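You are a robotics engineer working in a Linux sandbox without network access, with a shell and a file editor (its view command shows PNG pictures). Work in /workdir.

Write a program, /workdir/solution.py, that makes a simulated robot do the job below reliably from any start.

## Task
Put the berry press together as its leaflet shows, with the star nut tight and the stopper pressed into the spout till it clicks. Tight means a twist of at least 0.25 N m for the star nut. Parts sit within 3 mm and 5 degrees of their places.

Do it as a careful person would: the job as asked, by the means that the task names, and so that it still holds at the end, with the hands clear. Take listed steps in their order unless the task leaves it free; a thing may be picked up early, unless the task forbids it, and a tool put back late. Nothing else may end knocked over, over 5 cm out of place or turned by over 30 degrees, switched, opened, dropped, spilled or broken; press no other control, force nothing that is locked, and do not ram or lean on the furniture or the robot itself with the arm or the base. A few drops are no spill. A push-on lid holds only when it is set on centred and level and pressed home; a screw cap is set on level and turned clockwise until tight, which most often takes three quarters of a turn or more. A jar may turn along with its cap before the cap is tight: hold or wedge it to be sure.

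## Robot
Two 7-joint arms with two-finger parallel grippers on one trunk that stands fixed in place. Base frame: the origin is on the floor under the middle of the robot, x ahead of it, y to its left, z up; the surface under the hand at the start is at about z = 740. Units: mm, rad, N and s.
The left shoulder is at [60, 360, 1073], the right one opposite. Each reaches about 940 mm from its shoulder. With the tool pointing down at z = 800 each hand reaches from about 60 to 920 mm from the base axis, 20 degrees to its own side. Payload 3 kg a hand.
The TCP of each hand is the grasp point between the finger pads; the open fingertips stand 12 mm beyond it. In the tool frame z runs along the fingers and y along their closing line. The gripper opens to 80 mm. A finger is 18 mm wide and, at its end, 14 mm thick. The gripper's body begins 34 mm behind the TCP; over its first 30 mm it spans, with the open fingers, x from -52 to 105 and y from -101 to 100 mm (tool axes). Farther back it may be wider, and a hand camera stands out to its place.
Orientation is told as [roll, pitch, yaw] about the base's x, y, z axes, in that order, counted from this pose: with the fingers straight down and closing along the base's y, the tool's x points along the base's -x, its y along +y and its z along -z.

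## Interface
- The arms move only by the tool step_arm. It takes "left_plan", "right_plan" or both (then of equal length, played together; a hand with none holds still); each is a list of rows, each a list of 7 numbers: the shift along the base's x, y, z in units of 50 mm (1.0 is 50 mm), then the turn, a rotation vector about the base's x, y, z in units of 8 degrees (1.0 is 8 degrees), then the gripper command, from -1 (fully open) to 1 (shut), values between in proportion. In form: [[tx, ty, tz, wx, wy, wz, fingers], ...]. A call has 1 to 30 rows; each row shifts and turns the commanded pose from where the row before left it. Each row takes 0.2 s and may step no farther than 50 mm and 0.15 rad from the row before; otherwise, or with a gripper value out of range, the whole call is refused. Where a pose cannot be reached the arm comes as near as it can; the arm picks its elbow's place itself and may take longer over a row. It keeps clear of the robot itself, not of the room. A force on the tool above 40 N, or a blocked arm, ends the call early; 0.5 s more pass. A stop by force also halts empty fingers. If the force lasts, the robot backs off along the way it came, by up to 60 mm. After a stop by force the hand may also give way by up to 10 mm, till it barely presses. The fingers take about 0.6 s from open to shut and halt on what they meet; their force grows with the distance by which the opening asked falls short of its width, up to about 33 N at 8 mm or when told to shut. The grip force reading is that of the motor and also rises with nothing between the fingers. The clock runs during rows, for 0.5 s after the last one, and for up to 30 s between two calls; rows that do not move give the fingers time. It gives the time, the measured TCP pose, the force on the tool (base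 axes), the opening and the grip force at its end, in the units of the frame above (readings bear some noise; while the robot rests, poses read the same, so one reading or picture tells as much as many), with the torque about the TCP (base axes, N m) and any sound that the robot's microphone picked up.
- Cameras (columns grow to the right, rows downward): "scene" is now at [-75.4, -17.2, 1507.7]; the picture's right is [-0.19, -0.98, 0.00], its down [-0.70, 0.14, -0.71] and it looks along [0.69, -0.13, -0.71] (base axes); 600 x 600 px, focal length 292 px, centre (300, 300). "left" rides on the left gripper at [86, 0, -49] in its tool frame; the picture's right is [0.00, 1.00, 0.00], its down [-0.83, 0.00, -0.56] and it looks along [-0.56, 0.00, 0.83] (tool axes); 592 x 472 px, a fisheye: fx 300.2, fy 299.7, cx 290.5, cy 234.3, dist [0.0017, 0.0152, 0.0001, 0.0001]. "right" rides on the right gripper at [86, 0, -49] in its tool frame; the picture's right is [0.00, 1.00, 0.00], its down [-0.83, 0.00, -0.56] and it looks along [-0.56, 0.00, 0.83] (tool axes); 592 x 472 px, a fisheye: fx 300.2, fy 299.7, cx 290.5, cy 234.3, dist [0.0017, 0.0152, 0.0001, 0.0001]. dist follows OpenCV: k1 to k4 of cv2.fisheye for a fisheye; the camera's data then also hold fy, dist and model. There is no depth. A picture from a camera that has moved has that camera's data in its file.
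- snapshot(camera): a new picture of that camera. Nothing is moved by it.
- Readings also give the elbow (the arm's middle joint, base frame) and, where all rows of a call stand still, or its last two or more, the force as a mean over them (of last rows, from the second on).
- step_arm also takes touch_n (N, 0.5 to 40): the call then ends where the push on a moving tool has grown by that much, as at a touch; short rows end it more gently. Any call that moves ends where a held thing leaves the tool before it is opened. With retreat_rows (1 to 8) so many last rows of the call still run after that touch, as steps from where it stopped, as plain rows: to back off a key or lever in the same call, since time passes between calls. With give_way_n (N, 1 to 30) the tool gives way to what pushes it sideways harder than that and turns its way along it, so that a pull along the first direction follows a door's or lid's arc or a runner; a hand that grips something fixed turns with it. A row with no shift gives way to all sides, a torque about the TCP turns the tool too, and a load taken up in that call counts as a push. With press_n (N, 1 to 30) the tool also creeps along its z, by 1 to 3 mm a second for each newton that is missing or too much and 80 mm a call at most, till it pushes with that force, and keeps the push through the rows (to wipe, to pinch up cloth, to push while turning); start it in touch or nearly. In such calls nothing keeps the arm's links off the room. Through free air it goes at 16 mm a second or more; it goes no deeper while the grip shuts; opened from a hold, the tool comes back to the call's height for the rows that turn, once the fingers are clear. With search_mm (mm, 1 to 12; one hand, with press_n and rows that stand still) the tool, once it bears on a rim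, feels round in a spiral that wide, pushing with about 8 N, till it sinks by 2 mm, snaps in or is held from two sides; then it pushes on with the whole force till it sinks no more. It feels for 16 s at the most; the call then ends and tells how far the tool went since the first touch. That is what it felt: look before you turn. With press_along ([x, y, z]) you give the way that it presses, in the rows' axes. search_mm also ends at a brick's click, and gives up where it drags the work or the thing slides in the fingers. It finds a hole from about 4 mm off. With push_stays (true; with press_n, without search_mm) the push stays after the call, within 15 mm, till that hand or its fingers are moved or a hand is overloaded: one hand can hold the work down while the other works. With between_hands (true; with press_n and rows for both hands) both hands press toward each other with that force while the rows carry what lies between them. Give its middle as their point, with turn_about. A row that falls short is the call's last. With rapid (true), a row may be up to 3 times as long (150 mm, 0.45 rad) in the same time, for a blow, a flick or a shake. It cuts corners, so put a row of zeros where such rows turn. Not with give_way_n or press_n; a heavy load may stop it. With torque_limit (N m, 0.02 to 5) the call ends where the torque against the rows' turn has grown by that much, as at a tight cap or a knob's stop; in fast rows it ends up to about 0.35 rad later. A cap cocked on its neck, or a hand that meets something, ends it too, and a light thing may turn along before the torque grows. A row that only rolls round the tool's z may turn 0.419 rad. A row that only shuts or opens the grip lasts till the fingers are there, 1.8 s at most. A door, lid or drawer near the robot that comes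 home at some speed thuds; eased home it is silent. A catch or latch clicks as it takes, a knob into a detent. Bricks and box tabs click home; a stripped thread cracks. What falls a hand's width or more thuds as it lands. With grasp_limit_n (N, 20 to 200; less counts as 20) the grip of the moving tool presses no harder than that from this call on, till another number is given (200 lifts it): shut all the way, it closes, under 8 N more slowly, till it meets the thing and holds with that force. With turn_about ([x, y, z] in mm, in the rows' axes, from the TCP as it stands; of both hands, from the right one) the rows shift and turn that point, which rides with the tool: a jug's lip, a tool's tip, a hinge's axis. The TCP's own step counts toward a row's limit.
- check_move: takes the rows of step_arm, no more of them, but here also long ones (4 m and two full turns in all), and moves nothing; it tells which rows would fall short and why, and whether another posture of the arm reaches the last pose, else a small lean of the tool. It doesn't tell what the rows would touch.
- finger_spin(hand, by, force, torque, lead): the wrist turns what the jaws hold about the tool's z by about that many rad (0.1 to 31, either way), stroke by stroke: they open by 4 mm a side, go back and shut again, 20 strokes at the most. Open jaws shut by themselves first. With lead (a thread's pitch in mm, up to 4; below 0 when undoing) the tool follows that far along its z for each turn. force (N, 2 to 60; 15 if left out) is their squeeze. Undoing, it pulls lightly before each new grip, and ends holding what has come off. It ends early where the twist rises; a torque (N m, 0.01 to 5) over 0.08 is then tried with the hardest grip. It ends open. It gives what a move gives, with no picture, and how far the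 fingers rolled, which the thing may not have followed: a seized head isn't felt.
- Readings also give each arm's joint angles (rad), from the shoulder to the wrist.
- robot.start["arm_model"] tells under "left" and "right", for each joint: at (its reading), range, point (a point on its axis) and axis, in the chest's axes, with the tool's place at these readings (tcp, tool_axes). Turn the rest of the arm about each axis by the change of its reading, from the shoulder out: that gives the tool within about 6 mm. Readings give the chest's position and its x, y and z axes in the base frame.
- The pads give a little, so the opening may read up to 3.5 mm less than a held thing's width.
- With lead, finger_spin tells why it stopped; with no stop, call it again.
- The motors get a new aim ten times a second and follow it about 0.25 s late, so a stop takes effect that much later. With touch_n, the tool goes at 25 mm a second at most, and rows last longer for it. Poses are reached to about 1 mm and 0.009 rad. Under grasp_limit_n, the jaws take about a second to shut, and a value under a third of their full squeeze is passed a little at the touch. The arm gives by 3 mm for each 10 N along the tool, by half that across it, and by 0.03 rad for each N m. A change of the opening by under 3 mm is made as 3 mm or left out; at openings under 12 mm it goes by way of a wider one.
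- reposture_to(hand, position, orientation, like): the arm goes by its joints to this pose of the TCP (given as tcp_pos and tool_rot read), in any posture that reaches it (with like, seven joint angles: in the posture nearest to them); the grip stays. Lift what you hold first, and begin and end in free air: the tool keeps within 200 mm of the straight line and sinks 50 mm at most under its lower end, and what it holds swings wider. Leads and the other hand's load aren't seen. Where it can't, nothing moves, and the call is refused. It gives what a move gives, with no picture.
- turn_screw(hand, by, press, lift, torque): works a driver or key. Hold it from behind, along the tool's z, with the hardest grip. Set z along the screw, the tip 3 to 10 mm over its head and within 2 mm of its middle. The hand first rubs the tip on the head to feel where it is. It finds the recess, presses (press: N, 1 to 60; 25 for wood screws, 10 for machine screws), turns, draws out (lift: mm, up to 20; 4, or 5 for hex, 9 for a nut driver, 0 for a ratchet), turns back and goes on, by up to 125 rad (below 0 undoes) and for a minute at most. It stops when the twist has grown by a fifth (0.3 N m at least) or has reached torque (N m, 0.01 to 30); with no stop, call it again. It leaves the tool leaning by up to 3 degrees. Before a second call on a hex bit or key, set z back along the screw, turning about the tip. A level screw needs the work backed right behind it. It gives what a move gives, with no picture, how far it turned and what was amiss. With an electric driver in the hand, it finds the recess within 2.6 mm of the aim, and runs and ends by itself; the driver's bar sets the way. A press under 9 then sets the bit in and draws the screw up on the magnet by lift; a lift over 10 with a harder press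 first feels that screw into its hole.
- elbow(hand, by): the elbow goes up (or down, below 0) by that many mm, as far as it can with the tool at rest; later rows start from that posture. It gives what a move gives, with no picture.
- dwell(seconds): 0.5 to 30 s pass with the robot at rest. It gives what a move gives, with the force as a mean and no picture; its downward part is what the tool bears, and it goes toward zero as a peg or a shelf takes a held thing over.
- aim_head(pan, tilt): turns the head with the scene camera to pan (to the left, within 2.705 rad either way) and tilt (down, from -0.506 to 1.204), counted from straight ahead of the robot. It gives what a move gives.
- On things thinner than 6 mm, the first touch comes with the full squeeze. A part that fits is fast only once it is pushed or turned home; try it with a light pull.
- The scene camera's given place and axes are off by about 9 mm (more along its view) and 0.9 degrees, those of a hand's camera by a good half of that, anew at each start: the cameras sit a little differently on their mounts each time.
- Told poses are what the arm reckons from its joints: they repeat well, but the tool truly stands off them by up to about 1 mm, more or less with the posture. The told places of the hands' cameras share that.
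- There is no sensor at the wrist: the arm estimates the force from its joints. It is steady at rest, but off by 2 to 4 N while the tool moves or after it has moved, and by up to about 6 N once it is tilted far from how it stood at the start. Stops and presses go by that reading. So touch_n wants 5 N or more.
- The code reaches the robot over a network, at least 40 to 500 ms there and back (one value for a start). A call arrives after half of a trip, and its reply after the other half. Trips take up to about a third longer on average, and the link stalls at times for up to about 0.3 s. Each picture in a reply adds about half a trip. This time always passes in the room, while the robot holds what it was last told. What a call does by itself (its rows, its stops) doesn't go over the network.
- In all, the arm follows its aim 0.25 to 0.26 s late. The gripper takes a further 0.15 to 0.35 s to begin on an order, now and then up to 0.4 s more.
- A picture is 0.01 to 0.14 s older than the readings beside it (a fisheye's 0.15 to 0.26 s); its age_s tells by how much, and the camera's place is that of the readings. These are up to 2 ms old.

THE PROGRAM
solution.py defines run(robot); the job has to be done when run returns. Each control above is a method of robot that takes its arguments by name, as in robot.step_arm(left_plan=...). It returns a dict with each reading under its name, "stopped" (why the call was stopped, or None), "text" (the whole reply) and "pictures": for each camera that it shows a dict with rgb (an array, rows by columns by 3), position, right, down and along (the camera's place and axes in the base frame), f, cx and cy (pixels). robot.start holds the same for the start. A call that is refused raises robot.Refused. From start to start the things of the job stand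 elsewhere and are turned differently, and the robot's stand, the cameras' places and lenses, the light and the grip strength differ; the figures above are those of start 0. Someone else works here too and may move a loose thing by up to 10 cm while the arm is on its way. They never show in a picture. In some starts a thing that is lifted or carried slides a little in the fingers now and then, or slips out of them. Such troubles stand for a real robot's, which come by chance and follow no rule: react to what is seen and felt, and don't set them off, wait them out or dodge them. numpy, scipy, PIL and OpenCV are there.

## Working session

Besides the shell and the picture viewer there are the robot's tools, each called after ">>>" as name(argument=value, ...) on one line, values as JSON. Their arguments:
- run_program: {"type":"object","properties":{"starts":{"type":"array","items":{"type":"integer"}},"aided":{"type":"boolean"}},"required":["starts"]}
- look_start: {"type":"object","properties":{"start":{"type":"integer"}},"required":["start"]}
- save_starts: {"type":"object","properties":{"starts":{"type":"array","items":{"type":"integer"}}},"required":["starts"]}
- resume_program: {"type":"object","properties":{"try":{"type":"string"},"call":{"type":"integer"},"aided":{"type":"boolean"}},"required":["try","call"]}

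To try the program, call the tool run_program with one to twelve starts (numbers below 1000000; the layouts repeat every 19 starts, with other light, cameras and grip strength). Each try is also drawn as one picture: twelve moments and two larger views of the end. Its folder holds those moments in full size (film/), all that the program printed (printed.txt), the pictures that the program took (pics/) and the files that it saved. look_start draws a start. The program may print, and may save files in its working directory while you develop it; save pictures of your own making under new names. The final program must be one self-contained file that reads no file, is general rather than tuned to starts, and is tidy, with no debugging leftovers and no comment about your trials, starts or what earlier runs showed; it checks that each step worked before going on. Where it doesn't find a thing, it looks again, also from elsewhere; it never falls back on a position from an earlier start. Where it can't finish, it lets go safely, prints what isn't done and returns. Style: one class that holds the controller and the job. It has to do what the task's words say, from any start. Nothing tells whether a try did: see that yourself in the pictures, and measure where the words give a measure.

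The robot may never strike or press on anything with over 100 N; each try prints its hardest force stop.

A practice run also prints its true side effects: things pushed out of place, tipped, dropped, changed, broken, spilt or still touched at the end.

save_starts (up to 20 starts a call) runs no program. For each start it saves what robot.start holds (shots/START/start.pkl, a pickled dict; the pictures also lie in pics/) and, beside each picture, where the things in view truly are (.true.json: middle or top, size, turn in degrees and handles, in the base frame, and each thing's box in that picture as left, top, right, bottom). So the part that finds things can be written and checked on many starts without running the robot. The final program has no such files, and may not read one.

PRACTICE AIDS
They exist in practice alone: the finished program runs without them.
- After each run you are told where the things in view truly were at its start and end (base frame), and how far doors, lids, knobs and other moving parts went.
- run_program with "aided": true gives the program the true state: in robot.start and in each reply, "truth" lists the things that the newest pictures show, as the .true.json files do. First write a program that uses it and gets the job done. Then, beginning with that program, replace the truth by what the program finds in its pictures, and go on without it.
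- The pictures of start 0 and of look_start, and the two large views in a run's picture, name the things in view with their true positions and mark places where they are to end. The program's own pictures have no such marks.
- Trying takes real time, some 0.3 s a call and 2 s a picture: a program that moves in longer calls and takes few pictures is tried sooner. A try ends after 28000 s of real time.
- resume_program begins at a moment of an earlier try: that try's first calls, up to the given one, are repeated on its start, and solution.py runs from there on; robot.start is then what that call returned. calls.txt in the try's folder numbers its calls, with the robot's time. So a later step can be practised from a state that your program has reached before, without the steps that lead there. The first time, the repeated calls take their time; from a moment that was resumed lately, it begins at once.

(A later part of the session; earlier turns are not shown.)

View /workdir/view/m0.png

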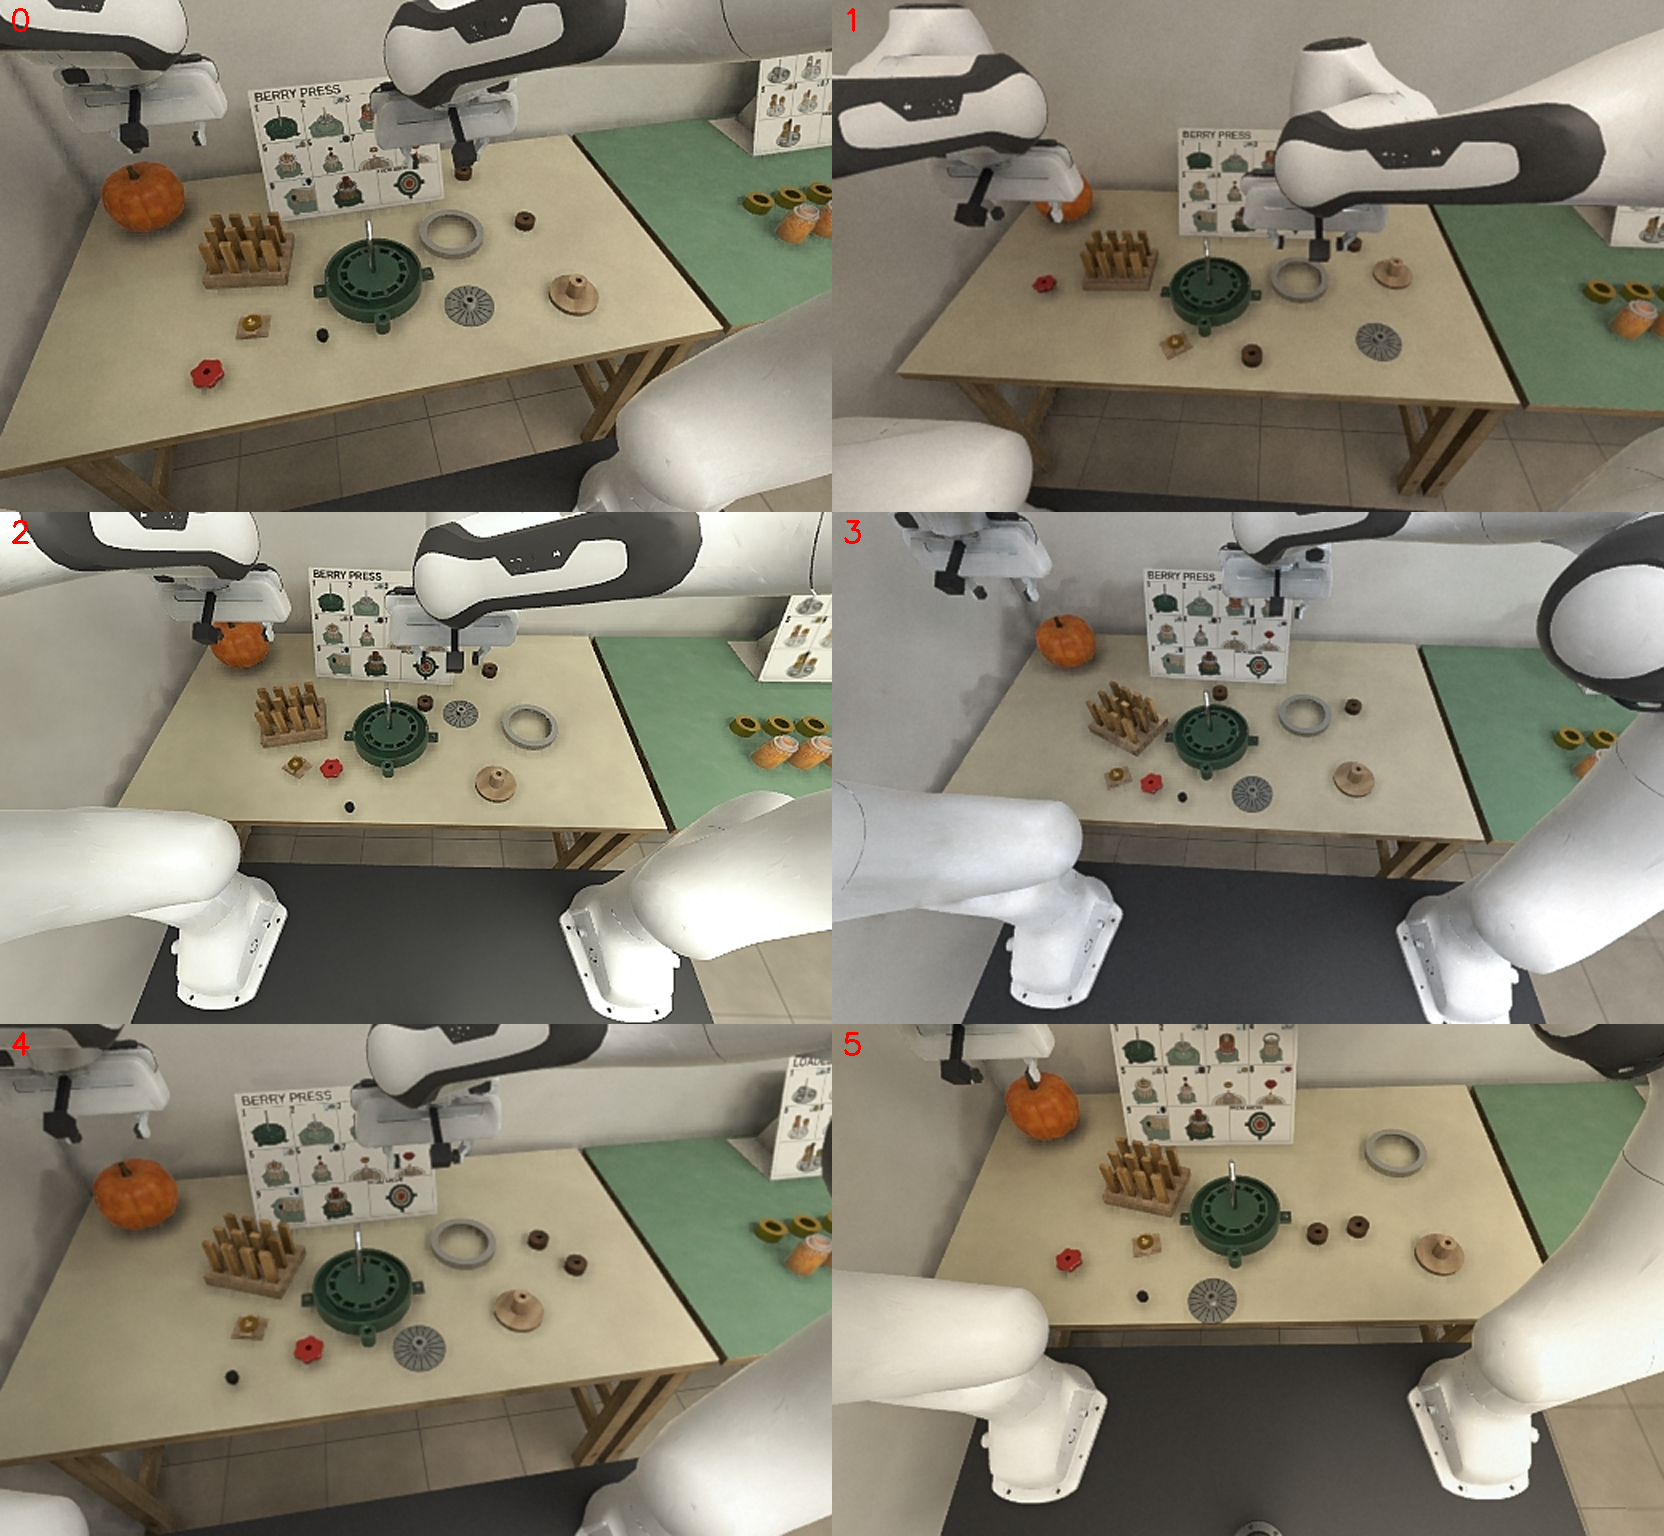

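View /workdir/view/m1.png

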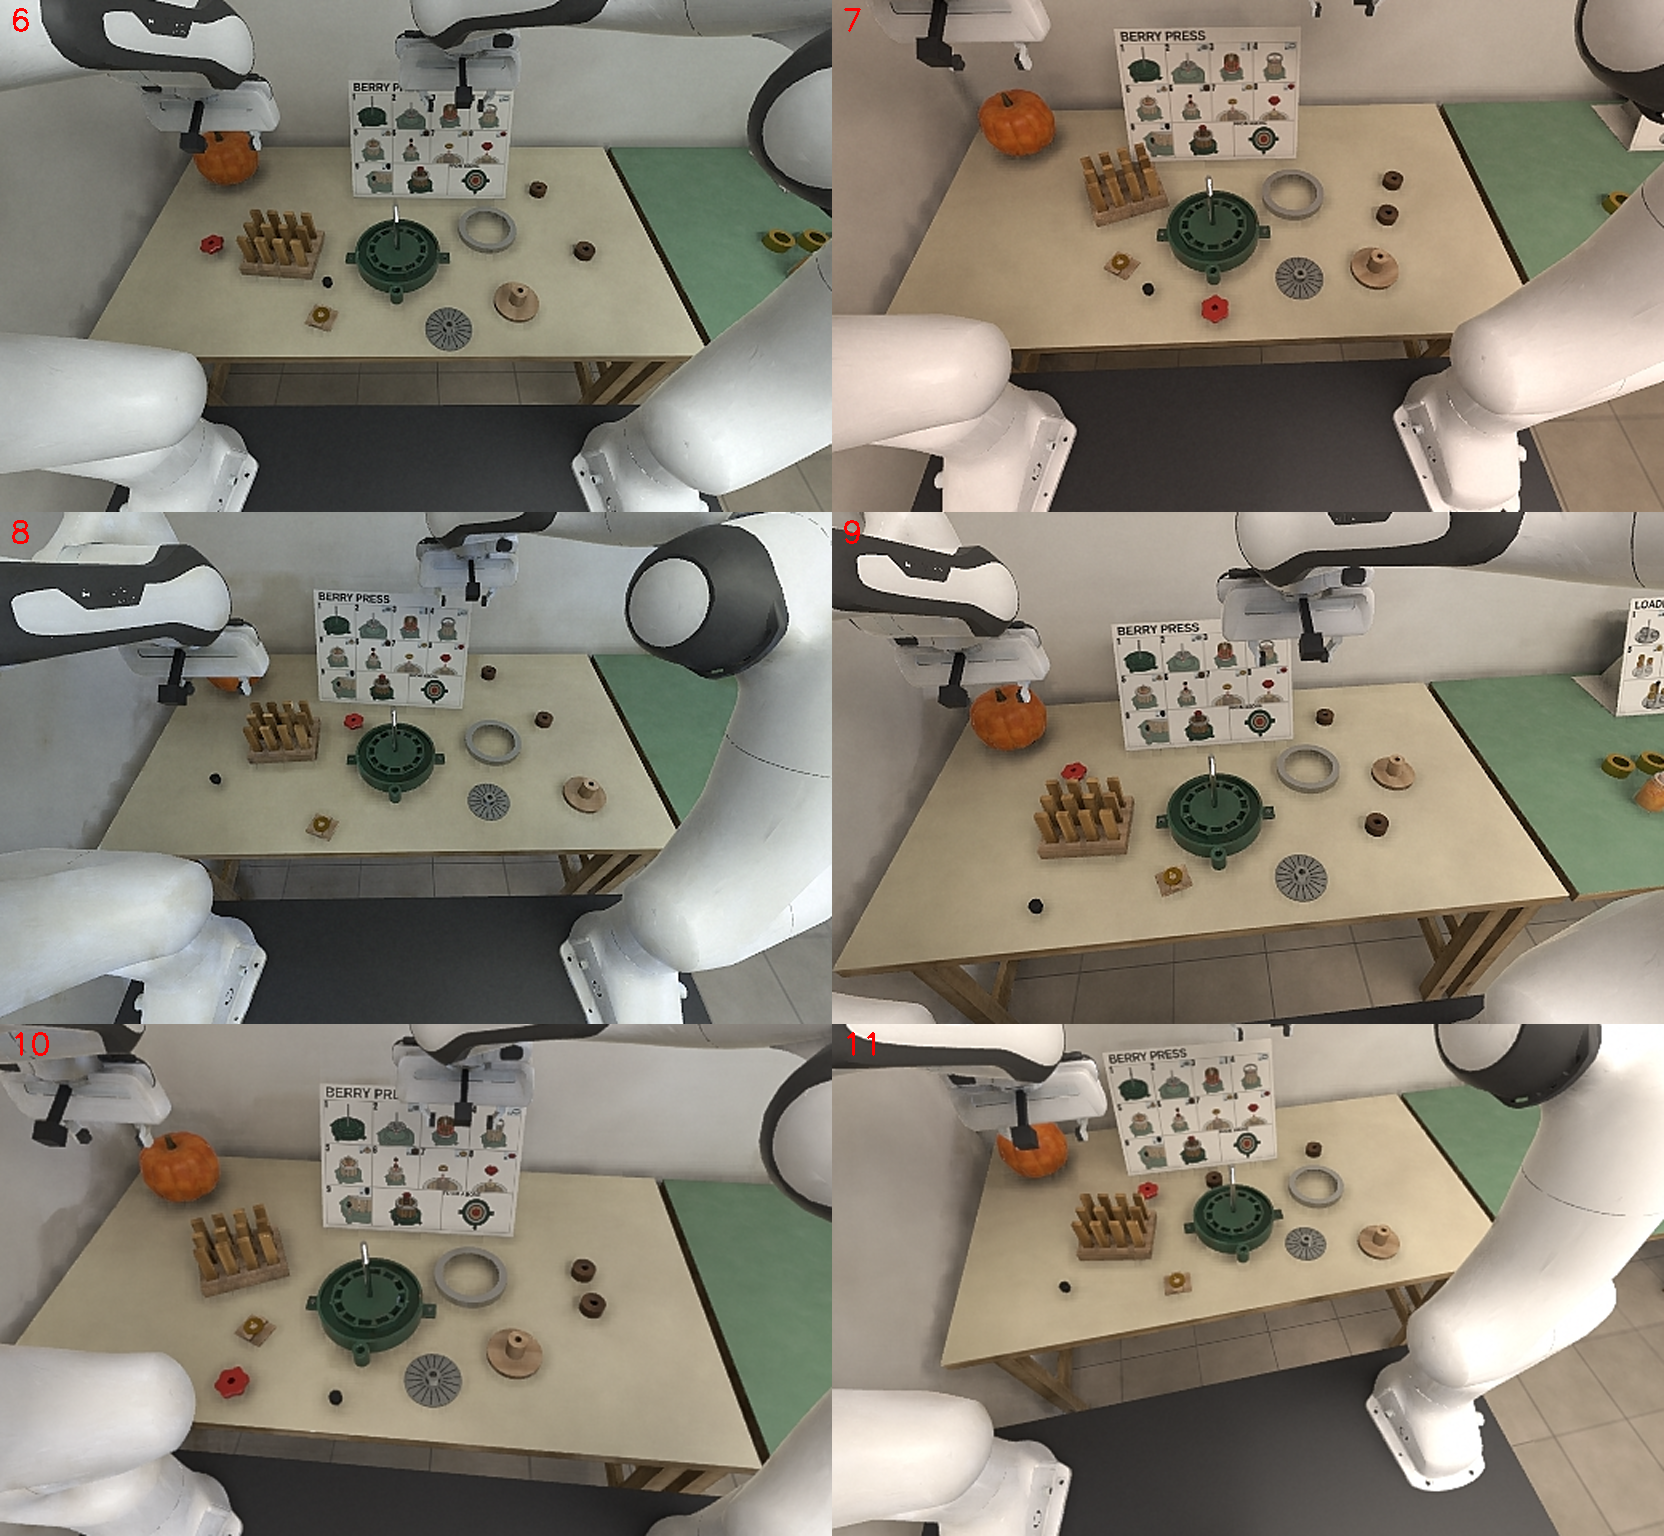

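View /workdir/view/m2.png

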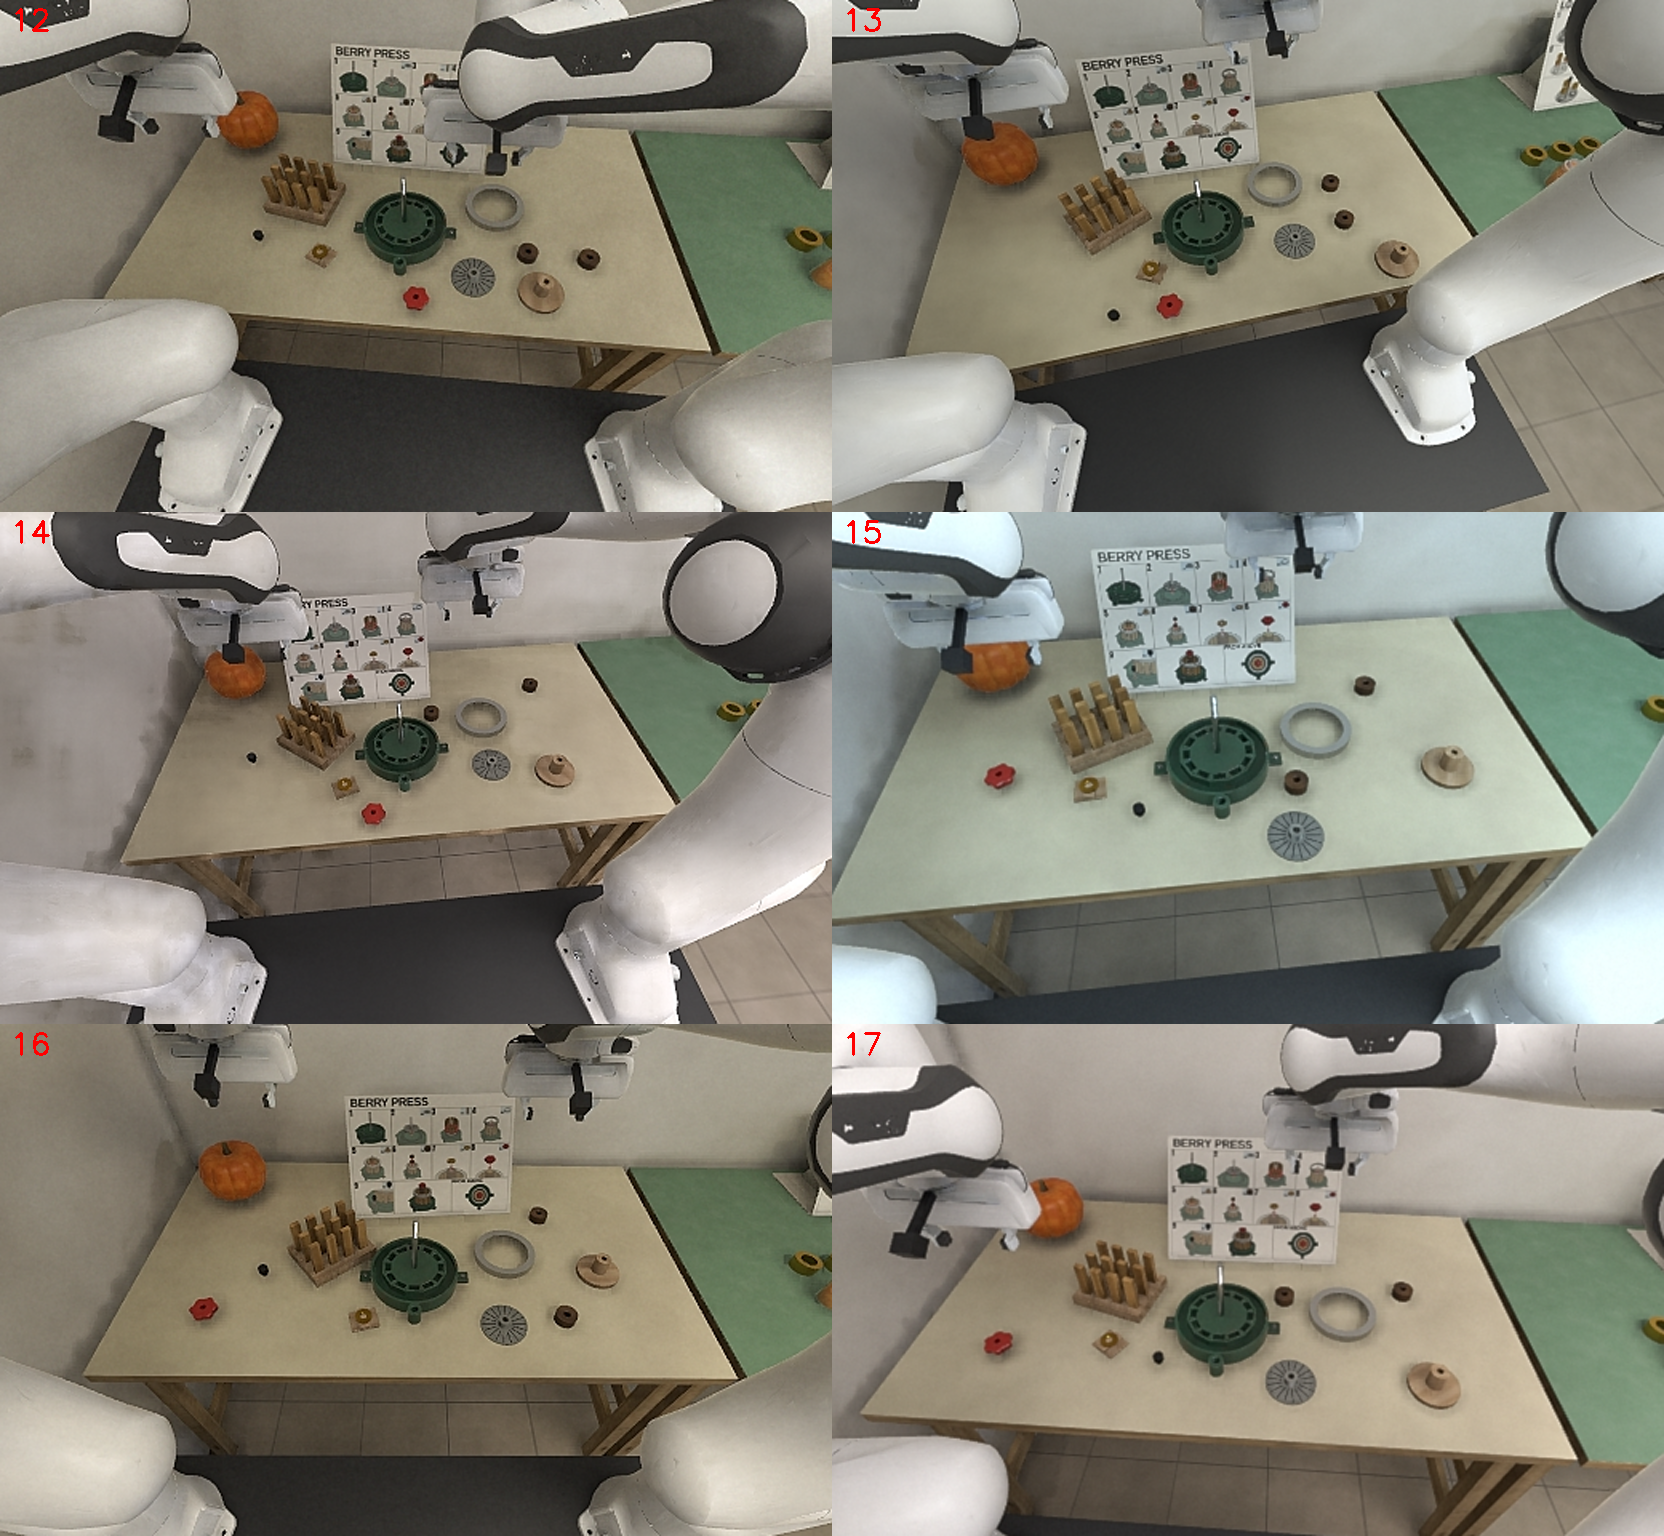

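```bash
cd /workdir; python3 -c "
import json
for s in (0,5,9):
  for c in ('scene','left','right'):
    d=json.load(open(f'shots/{s}/pics/000_{c}.true.json'))
    print(s,c,list(d.keys()),[t['name'] for t in d['things']])
"
```

```text
0 scene ['time_s', 'things'] ['oak stave', 'oak stave', 'oak stave', 'oak stave', 'oak stave', 'oak stave', 'oak stave', 'oak stave', 'oak stave', 'oak stave', 'oak stave', 'oak stave', 'drain disc', 'beech plunger', 'basket hoop', 'walnut spacer']
0 left ['time_s', 'things'] ['oak stave', 'oak stave', 'oak stave', 'oak stave', 'oak stave', 'oak stave', 'oak stave', 'oak stave', 'oak stave', 'oak stave', 'oak stave', 'oak stave', 'drain disc', 'beech plunger', 'basket hoop', 'walnut spacer']
0 right ['time_s', 'things'] ['oak stave', 'oak stave', 'oak stave', 'oak stave', 'oak stave', 'oak stave', 'oak stave', 'oak stave', 'oak stave', 'oak stave', 'oak stave', 'oak stave', 'drain disc', 'beech plunger', 'basket hoop', 'walnut spacer']
5 scene ['time_s', 'things'] ['oak stave', 'oak stave', 'oak stave', 'oak stave', 'oak stave', 'oak stave', 'oak stave', 'oak stave', 'oak stave', 'oak stave', 'oak stave', 'oak stave', 'drain disc', 'beech plunger', 'basket hoop', 'walnut spacer']
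5 left ['time_s', 'things'] ['oak stave', 'oak stave', 'oak stave', 'oak stave', 'oak stave', 'oak stave', 'oak stave', 'oak stave', 'oak stave', 'oak stave', 'oak stave', 'oak stave', 'drain disc', 'beech plunger', 'basket hoop', 'walnut spacer']
5 right ['time_s', 'things'] ['oak stave', 'oak stave', 'oak stave', 'oak stave', 'oak stave', 'oak stave', 'oak stave', 'oak stave', 'oak stave', 'oak stave', 'oak stave', 'oak stave', 'drain disc', 'beech plunger', 'basket hoop', 'walnut spacer']
9 scene ['time_s', 'things'] ['oak stave', 'oak stave', 'oak stave', 'oak stave', 'oak stave', 'oak stave', 'oak stave', 'oak stave', 'oak stave', 'oak stave', 'oak stave', 'oak stave', 'drain disc', 'beech plunger', 'basket hoop', 'walnut spacer']
9 left ['time_s', 'things'] ['oak stave', 'oak stave', 'oak stave', 'oak stave', 'oak stave', 'oak stave', 'oak stave', 'oak stave', 'oak stave', 'oak stave', 'oak stave', 'oak stave', 'drain disc', 'beech plunger', 'basket hoop', 'walnut spacer']
9 right ['time_s', 'things'] ['oak stave', 'oak stave', 'oak stave', 'oak stave', 'oak stave', 'oak stave', 'oak stave', 'oak stave', 'oak stave', 'oak stave', 'oak stave', 'oak stave', 'drain disc', 'beech plunger', 'basket hoop', 'walnut spacer']
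```

```bash
cd /workdir; mkdir -p dev; cat > dev/geo.py <<'EOF'
import numpy as np, cv2, json, pickle
def load(path):
    c=json.load(open(path.replace('.png','.json')))
    c={k:(np.array(v) if isinstance(v,list) else v) for k,v in c.items()}
    c['rgb']=cv2.imread(path)[:,:,::-1].copy()
    return c
def ray(c,u,v):
    x=(np.asarray(u,float)-c['cx'])/c['f']; y=(np.asarray(v,float)-c['cy'])/c.get('fy',c['f'])
    if c.get('model')=='fisheye':
        rd=np.hypot(x,y); k=c['dist']; t=rd.copy()
        for _ in range(8):
            t=rd/(1+k[0]*t**2+k[1]*t**4+k[2]*t**6+k[3]*t**8)
        s=np.sin(t)/np.maximum(rd,1e-9); d=np.stack([x*s,y*s,np.cos(t)],-1)
    else:
        d=np.stack([x,y,np.ones_like(x)],-1)
    M=np.array([c['right'],c['down'],c['along']])
    d=d@M
    return d/np.linalg.norm(d,axis=-1,keepdims=True)
def hit(c,u,v,z):
    d=ray(c,u,v); t=(z-c['position'][2])/d[...,2]
    return c['position']+d*t[...,None]
def proj(c,P):
    M=np.array([c['right'],c['down'],c['along']])
    q=(np.asarray(P,float)-c['position'])@M.T
    if c.get('model')=='fisheye':
        r=np.hypot(q[...,0],q[...,1]); t=np.arctan2(r,q[...,2]); k=c['dist']
        s=t*(1+k[0]*t**2+k[1]*t**4+k[2]*t**6+k[3]*t**8)/np.maximum(r,1e-9)
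    else: s=1/q[...,2]
    return np.stack([c['cx']+c['f']*q[...,0]*s,c['cy']+c.get('fy',c['f'])*q[...,1]*s],-1)
def tri(cs,uvs):
    A=np.zeros((3,3));b=np.zeros(3)
    for c,uv in zip(cs,uvs):
        d=ray(c,*uv);M=np.eye(3)-np.outer(d,d);A+=M;b+=M@c['position']
    return np.linalg.solve(A,b)
def ortho(c,cx,cy,z,half,res):
    g=np.arange(-half,half,res)+res/2
    X=cx-g[:,None]+0*g[None,:];Y=cy-g[None,:]+0*g[:,None]
    uv=proj(c,np.stack([X,Y,np.full_like(X,z)],-1)).astype(np.float32)
    return cv2.remap(c['rgb'],uv[...,0],uv[...,1],cv2.INTER_CUBIC)
EOF
python3 -c "
import sys; sys.path.insert(0,'dev')
from geo import *
c=load('shots/0/pics/000_scene.png'); r=load('shots/0/pics/000_right.png'); l=load('shots/0/pics/000_left.png')
print('leaflet bl',hit(c,210,286,740),'br',hit(c,317,274,740))
print('tl',tri([c,l],[(195,205),(236,422)]))
print('base',hit(c,273,322,770),hit(r,372,176,770), 'top',tri([c,r],[(270,288),(412,234)]))
for n,(u,v),z in [('nut',(169,383),760),('washer',(198,352),760),('stopper',(241,359),755),('spout',(279,351),770),('sp2',(329,258),762)]: print(n,hit(c,u,v,z))
"

```

```text
leaflet bl [816.39092263 166.42013403 740.        ] br [ 807.39836811 -258.98598777  740.        ]
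tl [ 919.23373299  156.64967596 1016.19527323]
base [561.06215853 -49.64381041 770.        ] [556.03024277 -64.57237794 770.        ] top [560.36811085 -54.03445121 915.50584538]
nut [401.55708973 265.73786959 760.        ]
washer [493.52876852 190.96522495 760.        ]
stopper [446.43070249  63.34018225 755.        ]
spout [442.8170238  -52.89905475 770.        ]
sp2 [ 873.75735929 -325.53718983  762.        ]
```

```bash
cd /workdir; cat > dev/base.py <<'EOF'
import numpy as np, cv2, json, time
from scipy.spatial.transform import Rotation as Rot
R0=np.diag([-1.,1.,-1.])
def rot(yaw=0,pitch=0,roll=0):
    return Rot.from_euler('xyz',[roll,pitch,yaw],degrees=True).as_matrix()@R0
class B:
    def __init__(s,robot):
        s.r=robot; s.last=robot.start; s.g={'left':-1,'right':-1}; s.n=0
    def pose(s,h):
        return np.array(s.last[h+'_tcp_pos'],float),Rot.from_euler('xyz',s.last[h+'_tool_rot']).as_matrix()@R0
    def step(s,h,rows,v=False,**kw):
        s.last=s.r.step_arm(**{h+'_plan':[[float(x) for x in r] for r in rows]},**kw)
        if v: s.show(h)
        return s.last
    def show(s,h,tag=''):
        L=s.last
        print(tag,'t',L['time_s'],L[h+'_tcp_pos'],L[h+'_tool_rot'],'F',L[h+'_contact_force'],'T',L[h+'_torque'],'w',L[h+'_gripper_width'],L[h+'_grasp_force'],'stop',L['stopped'],{k:v for k,v in L.items() if 'sound' in k or 'heard' in k})
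    def move(s,h,p,R=None,step=40,g=None,v=True,**kw):
        p0,Ra=s.pose(h)
        if g is not None: s.g[h]=g
        if R is None: R=Ra
        d=np.array(p,float)-p0; w=Rot.from_matrix(R@Ra.T).as_rotvec()
        n=int(max(1,np.ceil(np.linalg.norm(d)/step),np.ceil(np.linalg.norm(w)/0.14)))
        row=list(d/n/50)+list(np.degrees(w)/n/8)+[s.g[h]]
        while n>0:
            s.step(h,[row]*min(n,30),**kw); n-=30
            if s.last['stopped']: break
        if v: s.show(h,'move %s'%np.round(p,1))
    def snap(s,cam,name):
        r=s.r.snapshot(camera=cam); c=r['pictures'][cam]
        cv2.imwrite(name+'.png',np.ascontiguousarray(c['rgb'][:,:,::-1]))
        json.dump({k:(v.tolist() if hasattr(v,'tolist') else v) for k,v in c.items() if k!='rgb'},open(name+'.json','w'))
        return r
    def camto(s,h,cp,R):
        s.move(h,np.array(cp)-R@np.array([86,0,-49.]),R)
EOF
cat dev/base.py > solution.py; cat >> solution.py <<'EOF'
def run(robot):
    b=B(robot)
    b.move('left',[450,400,1100],rot())
    print(b.last['text']); print(b.last.keys(), b.last['pictures'].keys())
    b.move('right',[600,-50,1100],rot(pitch=-35))
    b.camto('right',[600,-50,1000],rot(pitch=-35)); r=b.snap('right','leaf_all'); print(r['text'],r.keys())
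    for i,(y,z) in enumerate([(50,1010),(-50,1010),(-150,1010)]):
        b.camto('right',[720,y,z+10],rot(pitch=-40)); b.snap('right','leaf_a%d'%i)
    for i,(y,z) in enumerate([(-150,930),(-50,930),(50,930)]):
        b.camto('right',[690,y,z+30],rot(pitch=-20)); b.snap('right','leaf_b%d'%i)
    b.move('right',[700,0,1100],rot())
    b.move('right',[500,-300,1100],rot())
    b.snap('scene','sc')
EOF
```

```text
(no output)
```

>>> run_program(starts=[0], aided=true)

```text
start 0: the program ran to its end; ended at 26 s after 19 calls; force stops 0; side effects: none; picture: runs/002_start0/film.png
truly, at the start (base frame, mm): oak stave middle [639.0, 258.0, 796.0], turned -98.0 degrees; oak stave middle [633.0, 219.0, 796.0], turned -98.0 degrees; oak stave middle [627.0, 179.0, 796.0], turned -98.0 degrees; oak stave middle [622.0, 140.0, 796.0], turned -98.0 degrees; oak stave middle [681.0, 252.0, 796.0], turned -98.0 degrees; oak stave middle [675.0, 213.0, 796.0], turned -98.0 degrees; oak stave middle [669.0, 173.0, 796.0], turned -98.0 degrees; oak stave middle [663.0, 133.0, 796.0], turned -98.0 degrees; oak stave middle [722.0, 246.0, 796.0], turned -98.0 degrees; oak stave middle [716.0, 207.0, 796.0], turned -98.0 degrees; oak stave middle [710.0, 167.0, 796.0], turned -98.0 degrees; oak stave middle [705.0, 127.0, 796.0], turned -98.0 degrees; drain disc middle [462.0, -237.0, 750.0], turned 135.0 degrees; beech plunger middle [441.0, -451.0, 766.0], turned 154.0 degrees; basket hoop middle [663.0, -254.0, 749.0], turned 119.0 degrees; walnut spacer middle [665.0, -433.0, 751.0], turned -83.0 degrees
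truly, at the end (base frame, mm): oak stave middle [639.0, 258.0, 796.0], turned -98.0 degrees; oak stave middle [633.0, 219.0, 796.0], turned -98.0 degrees; oak stave middle [627.0, 179.0, 796.0], turned -98.0 degrees; oak stave middle [622.0, 140.0, 796.0], turned -98.0 degrees; oak stave middle [681.0, 252.0, 796.0], turned -98.0 degrees; oak stave middle [675.0, 213.0, 796.0], turned -98.0 degrees; oak stave middle [669.0, 173.0, 796.0], turned -98.0 degrees; oak stave middle [663.0, 133.0, 796.0], turned -98.0 degrees; oak stave middle [722.0, 246.0, 796.0], turned -98.0 degrees; oak stave middle [716.0, 207.0, 796.0], turned -98.0 degrees; oak stave middle [710.0, 167.0, 796.0], turned -98.0 degrees; oak stave middle [705.0, 127.0, 796.0], turned -98.0 degrees; drain disc middle [462.0, -237.0, 750.0], turned 135.0 degrees; beech plunger middle [441.0, -451.0, 766.0], turned 154.0 degrees; basket hoop middle [663.0, -254.0, 749.0], turned 119.0 degrees; walnut spacer middle [665.0, -433.0, 751.0], turned -83.0 degrees
_pos: [486.4, -177.9, 1091.8]
right_tool_rot: [0.0, 0.002, -0.002]
right_contact_force: [0.0, -0.5, 0.0]
right_torque: [0.01, 0.01, -0.07]
right_gripper_width: 80.1
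right_grasp_force: 0.0
right_joint angles: [0.257, -0.271, 0.14, 2.309, 0.042, 1.101, 0.372]
right_elbow: [52.0, -349.8, 1398.9]
left joints allow a turn about the tool's z of: [4.538, -3.142]
chest position: [0.3, 0.0, 1073.2]
chest axes: [[1.0, 0.0001, -0.0002], [-0.0001, 1.0, 0.0001], [0.0002, -0.0001, 1.0]]
head pan, tilt: [-0.192, 0.789]
dict_keys(['stopped', 'text', 'time_s', 'left_tcp_pos', 'left_tool_rot', 'left_contact_force', 'left_torque', 'left_gripper_width', 'left_grasp_force', 'left_joint angles', 'left_elbow', 'right_tcp_pos', 'right_tool_rot', 'right_contact_force', 'right_torque', 'right_gripper_width', 'right_grasp_force', 'right_joint angles', 'right_elbow', "left joints allow a turn about the tool's z of", 'chest position', 'chest axes', 'head pan, tilt', 'truth', 'pictures']) dict_keys([])
move [ 600  -50 1100] t 4.5 [600.5, -49.7, 1100.0] [0.003, -0.609, 0.002] F [-1.1, -0.3, -1.4] T [0.3, -0.13, -0.08] w 80.1 0.1 stop None {}
move [ 698.6  -50.  1009.2] t 6.2 [697.8, -49.8, 1009.4] [0.0, -0.614, 0.002] F [0.4, -0.4, -1.3] T [0.29, -0.08, -0.04] w 80.1 0.1 stop None {}
taken dict_keys(['stopped', 'text', 'taken', 'truth', 'pictures'])
move [ 817.4   50.  1037.7] t 8.4 [817.5, 49.5, 1037.7] [-0.003, -0.693, -0.006] F [0.3, -0.6, -2.6] T [0.26, -0.2, -0.15] w 80.1 0.0 stop None {}
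move [ 817.4  -50.  1037.7] t 10.6 [817.5, -50.6, 1037.9] [-0.005, -0.705, 0.005] F [0.2, 0.6, -1.4] T [0.2, 0.01, -0.05] w 80.1 0.0 stop None {}
move [ 817.4 -150.  1037.7] t 12.5 [817.0, -149.0, 1037.5] [0.009, -0.702, -0.001] F [1.5, -0.1, -2.3] T [0.24, -0.09, -0.07] w 80.1 0.0 stop None {}
move [ 787.6 -150.   943.4] t 14.5 [788.1, -150.9, 943.8] [-0.002, -0.347, -0.006] F [-0.6, -0.6, -0.5] T [0.25, -0.09, 0.03] w 80.1 0.0 stop None {}
move [787.6 -50.  943.4] t 17.2 [787.7, -50.4, 943.5] [-0.003, -0.347, 0.003] F [0.0, 0.4, -1.1] T [0.18, 0.09, 0.0] w 80.1 0.1 stop None {}
move [787.6  50.  943.4] t 19.4 [787.3, 50.3, 942.3] [-0.003, -0.346, 0.003] F [-0.3, -0.1, -1.4] T [0.09, -0.16, 0.14] w 80.1 0.1 stop None {}
move [ 700    0 1100] t 22.5 [699.9, 0.7, 1100.8] [0.005, -0.006, 0.002] F [-0.6, -1.2, 0.0] T [0.14, -0.06, -0.07] w 80.1 0.0 stop None {}
move [ 500 -300 1100] t 25.3 [499.7, -300.0, 1099.5] [0.001, -0.001, 0.003] F [0.0, 0.1, -0.4] T [0.13, 0.06, -0.03] w 80.1 0.1 stop None {}
```

```bash
cd /workdir; ls -R runs/002_start0 | head -80; cat runs/002_start0/calls.txt; head -c 1500 runs/002_start0/printed.txt; python3 -c "
import cv2,numpy as np
d='runs/002_start0/'
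ims=[cv2.rotate(cv2.imread(d+n+'.png'),cv2.ROTATE_180) for n in ['leaf_a0','leaf_a1','leaf_a2','leaf_b2','leaf_b1','leaf_b0']]
cv2.imwrite('view/a.png',np.vstack([np.hstack(ims[:3]),np.hstack(ims[3:])]))
"
```

```text
runs/002_start0:
calls.txt
film
film.png
leaf_a0.json
leaf_a0.png
leaf_a1.json
leaf_a1.png
leaf_a2.json
leaf_a2.png
leaf_all.json
leaf_all.png
leaf_b0.json
leaf_b0.png
leaf_b1.json
leaf_b1.png
leaf_b2.json
leaf_b2.png
pics
printed.txt
sc.json
sc.png
solution.py

runs/002_start0/film:
00_0s.png
01_6s.png
02_6s.png
03_13s.png
04_13s.png
05_18s.png
06_18s.png
07_25s.png
08_25s.png
09_26s.png
10_26s.png
11_26s.png

runs/002_start0/pics:
000_left.json
000_left.png
000_right.json
000_right.png
000_scene.json
000_scene.png
005_right.json
005_right.png
007_right.json
007_right.png
009_right.json
009_right.png
012_right.json
012_right.png
014_right.json
014_right.png
016_right.json
016_right.png
019_right.json
019_right.png
023_scene.json
023_scene.png
1 1.9 s step_arm
2 4.5 s step_arm
3 6.2 s step_arm
4 6.5 s snapshot
5 8.4 s step_arm
6 8.8 s snapshot
7 10.6 s step_arm
8 10.9 s snapshot
9 12.5 s step_arm
10 12.9 s snapshot
11 14.5 s step_arm
12 14.8 s snapshot
13 17.2 s step_arm
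14 17.6 s snapshot
15 19.4 s step_arm
16 19.8 s snapshot
17 22.5 s step_arm
18 25.3 s step_arm
19 25.8 s snapshot
move [ 450  400 1100] t 1.9 [449.3, 399.8, 1100.0] [-0.002, -0.002, -0.002] F [1.1, -1.5, -2.0] T [0.2, 0.23, 0.12] w 80.1 0.0 stop None {}
time_s: 1.9
left_tcp_pos: [449.3, 399.8, 1100.0]
left_tool_rot: [-0.002, -0.002, -0.002]
left_contact_force: [1.1, -1.5, -2.0]
left_torque: [0.2, 0.23, 0.12]
left_gripper_width: 80.1
left_grasp_force: 0.0
left_joint angles: [0.003, -0.508, -0.096, 2.499, -0.049, 1.148, -0.061]
left_elbow: [-22.0, 368.0, 1389.1]
right_tcp_pos: [486.4, -177.9, 1091.8]
right_tool_rot: [0.0, 0.002, -0.002]
right_contact_force: [0.0, -0.5, 0.0]
right_torque: [0.01, 0.01, -0.07]
right_gripper_width: 80.1
right_grasp_force: 0.0
right_joint angles: [0.257, -0.271, 0.14, 2.309, 0.042, 1.101, 0.372]
right_elbow: [52.0, -349.8, 1398.9]
left joints allow a turn about the tool's z of: [4.538, -3.142]
chest position: [0.3, 0.0, 1073.2]
chest axes: [[1.0, 0.0001, -0.0002], [-0.0001, 1.0, 0.0001], [0.0002, -0.0001, 1.0]]
head pan, tilt: [-0.192, 0.789]
dict_keys(['stopped', 'text', 'time_s', 'left_tcp_pos', 'left_tool_rot', 'left_contact_force', 'left_torque', 'left_gripper_width', 'left_grasp_force', 'left_joint angles', 'left_elbow', 'right_tcp_pos', 'right_tool_rot', 'right_contact_force', 'right_torque', 'right_gripper_width', 'right_grasp_force', 'right_joint angles', 'right_elbow', "left joints allow a turn about the tool's z of", 'chest position', 'chest axes', 'head pan, tilt', 'truth', 'pictures']) dict_keys([])
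move [ 600  -50 1100] t 4.5 [600.5, -49.7, 1100.0]
```

View /workdir/view/a.png

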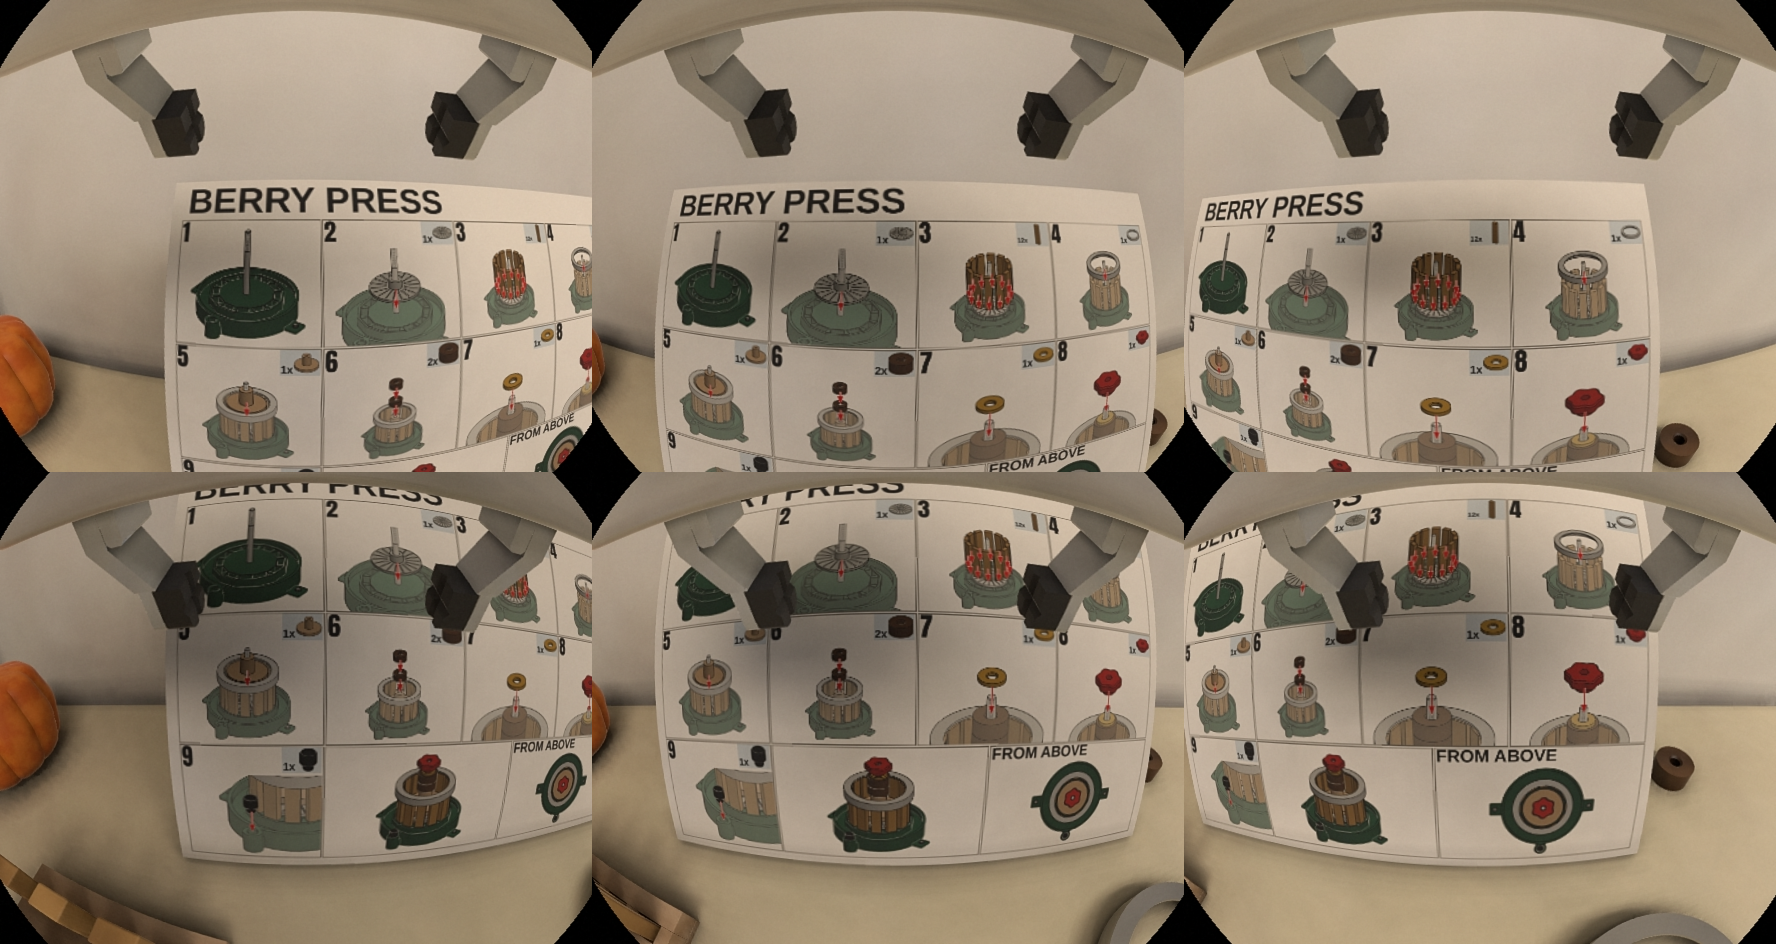

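```bash
cd /workdir; cat dev/base.py > solution.py; cat >> solution.py <<'EOF'
def look(b,h,P,dist,name,yaw=0,pitch=0,up=None):
    R=rot(yaw,pitch); al=R@np.array([-0.5627,0,0.8267])
    cp=np.array(P)-al*dist
    t=cp-R@np.array([86,0,-49.])
    if up:
        p,_=b.pose(h)
        b.move(h,[p[0],p[1],up],v=False); b.move(h,[t[0],t[1],up],R,v=False)
    b.move(h,t,R); b.snap(h,name)
def run(robot):
    b=B(robot)
    b.move('left',[450,400,1100],rot())
    h='right'
    look(b,h,[560,-55,770],290,'base0',up=1000)
    look(b,h,[560,-55,770],290,'base1',yaw=90)
    look(b,h,[560,-55,770],230,'base2',yaw=90,pitch=-25)
    look(b,h,[560,-55,770],290,'base3',yaw=45,pitch=0)
    look(b,h,[560,-55,770],290,'base4',yaw=0,pitch=25)
    look(b,h,[560,-55,770],290,'base5',yaw=-45,pitch=0)
    look(b,h,[560,-55,900],130,'spin0',yaw=0,pitch=-25)
    look(b,h,[520,-55,780],150,'base6',yaw=0,pitch=-20)
    look(b,h,[445,-55,770],120,'spout0',yaw=0,pitch=10)
    look(b,h,[445,-55,760],120,'spout1',yaw=80,pitch=-25,up=980)
    look(b,h,[462,-237,750],130,'disc0',up=980)
    look(b,h,[462,-237,750],130,'disc1',pitch=-30)
    look(b,h,[441,-451,765],140,'pl0',up=900)
    look(b,h,[441,-451,765],140,'pl1',pitch=-30)
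    look(b,h,[665,-433,750],120,'sp0',up=900)
    look(b,h,[665,-433,750],120,'sp1',pitch=-25)
    look(b,h,[663,-254,750],150,'hoop0',up=900)
    look(b,h,[663,-254,750],150,'hoop1',pitch=-25,yaw=30)
    b.move(h,[600,-250,1050],rot())
    b.move(h,[450,-400,1050],rot())
    h='left'
    look(b,h,[672,193,846],150,'rack0',up=1000)
    look(b,h,[672,193,790],180,'rack1',pitch=-30)
    look(b,h,[493,191,760],120,'wash0',up=950)
    look(b,h,[493,191,755],120,'wash1',pitch=-30)
    look(b,h,[401,265,755],120,'nut0',up=900)
    look(b,h,[401,265,755],120,'nut1',pitch=-30)
    look(b,h,[446,63,755],120,'stop0',up=900)
    look(b,h,[446,63,755],120,'stop1',pitch=-30)
    b.move(h,[450,200,1000],rot())
EOF
```

```text
(no output)
```

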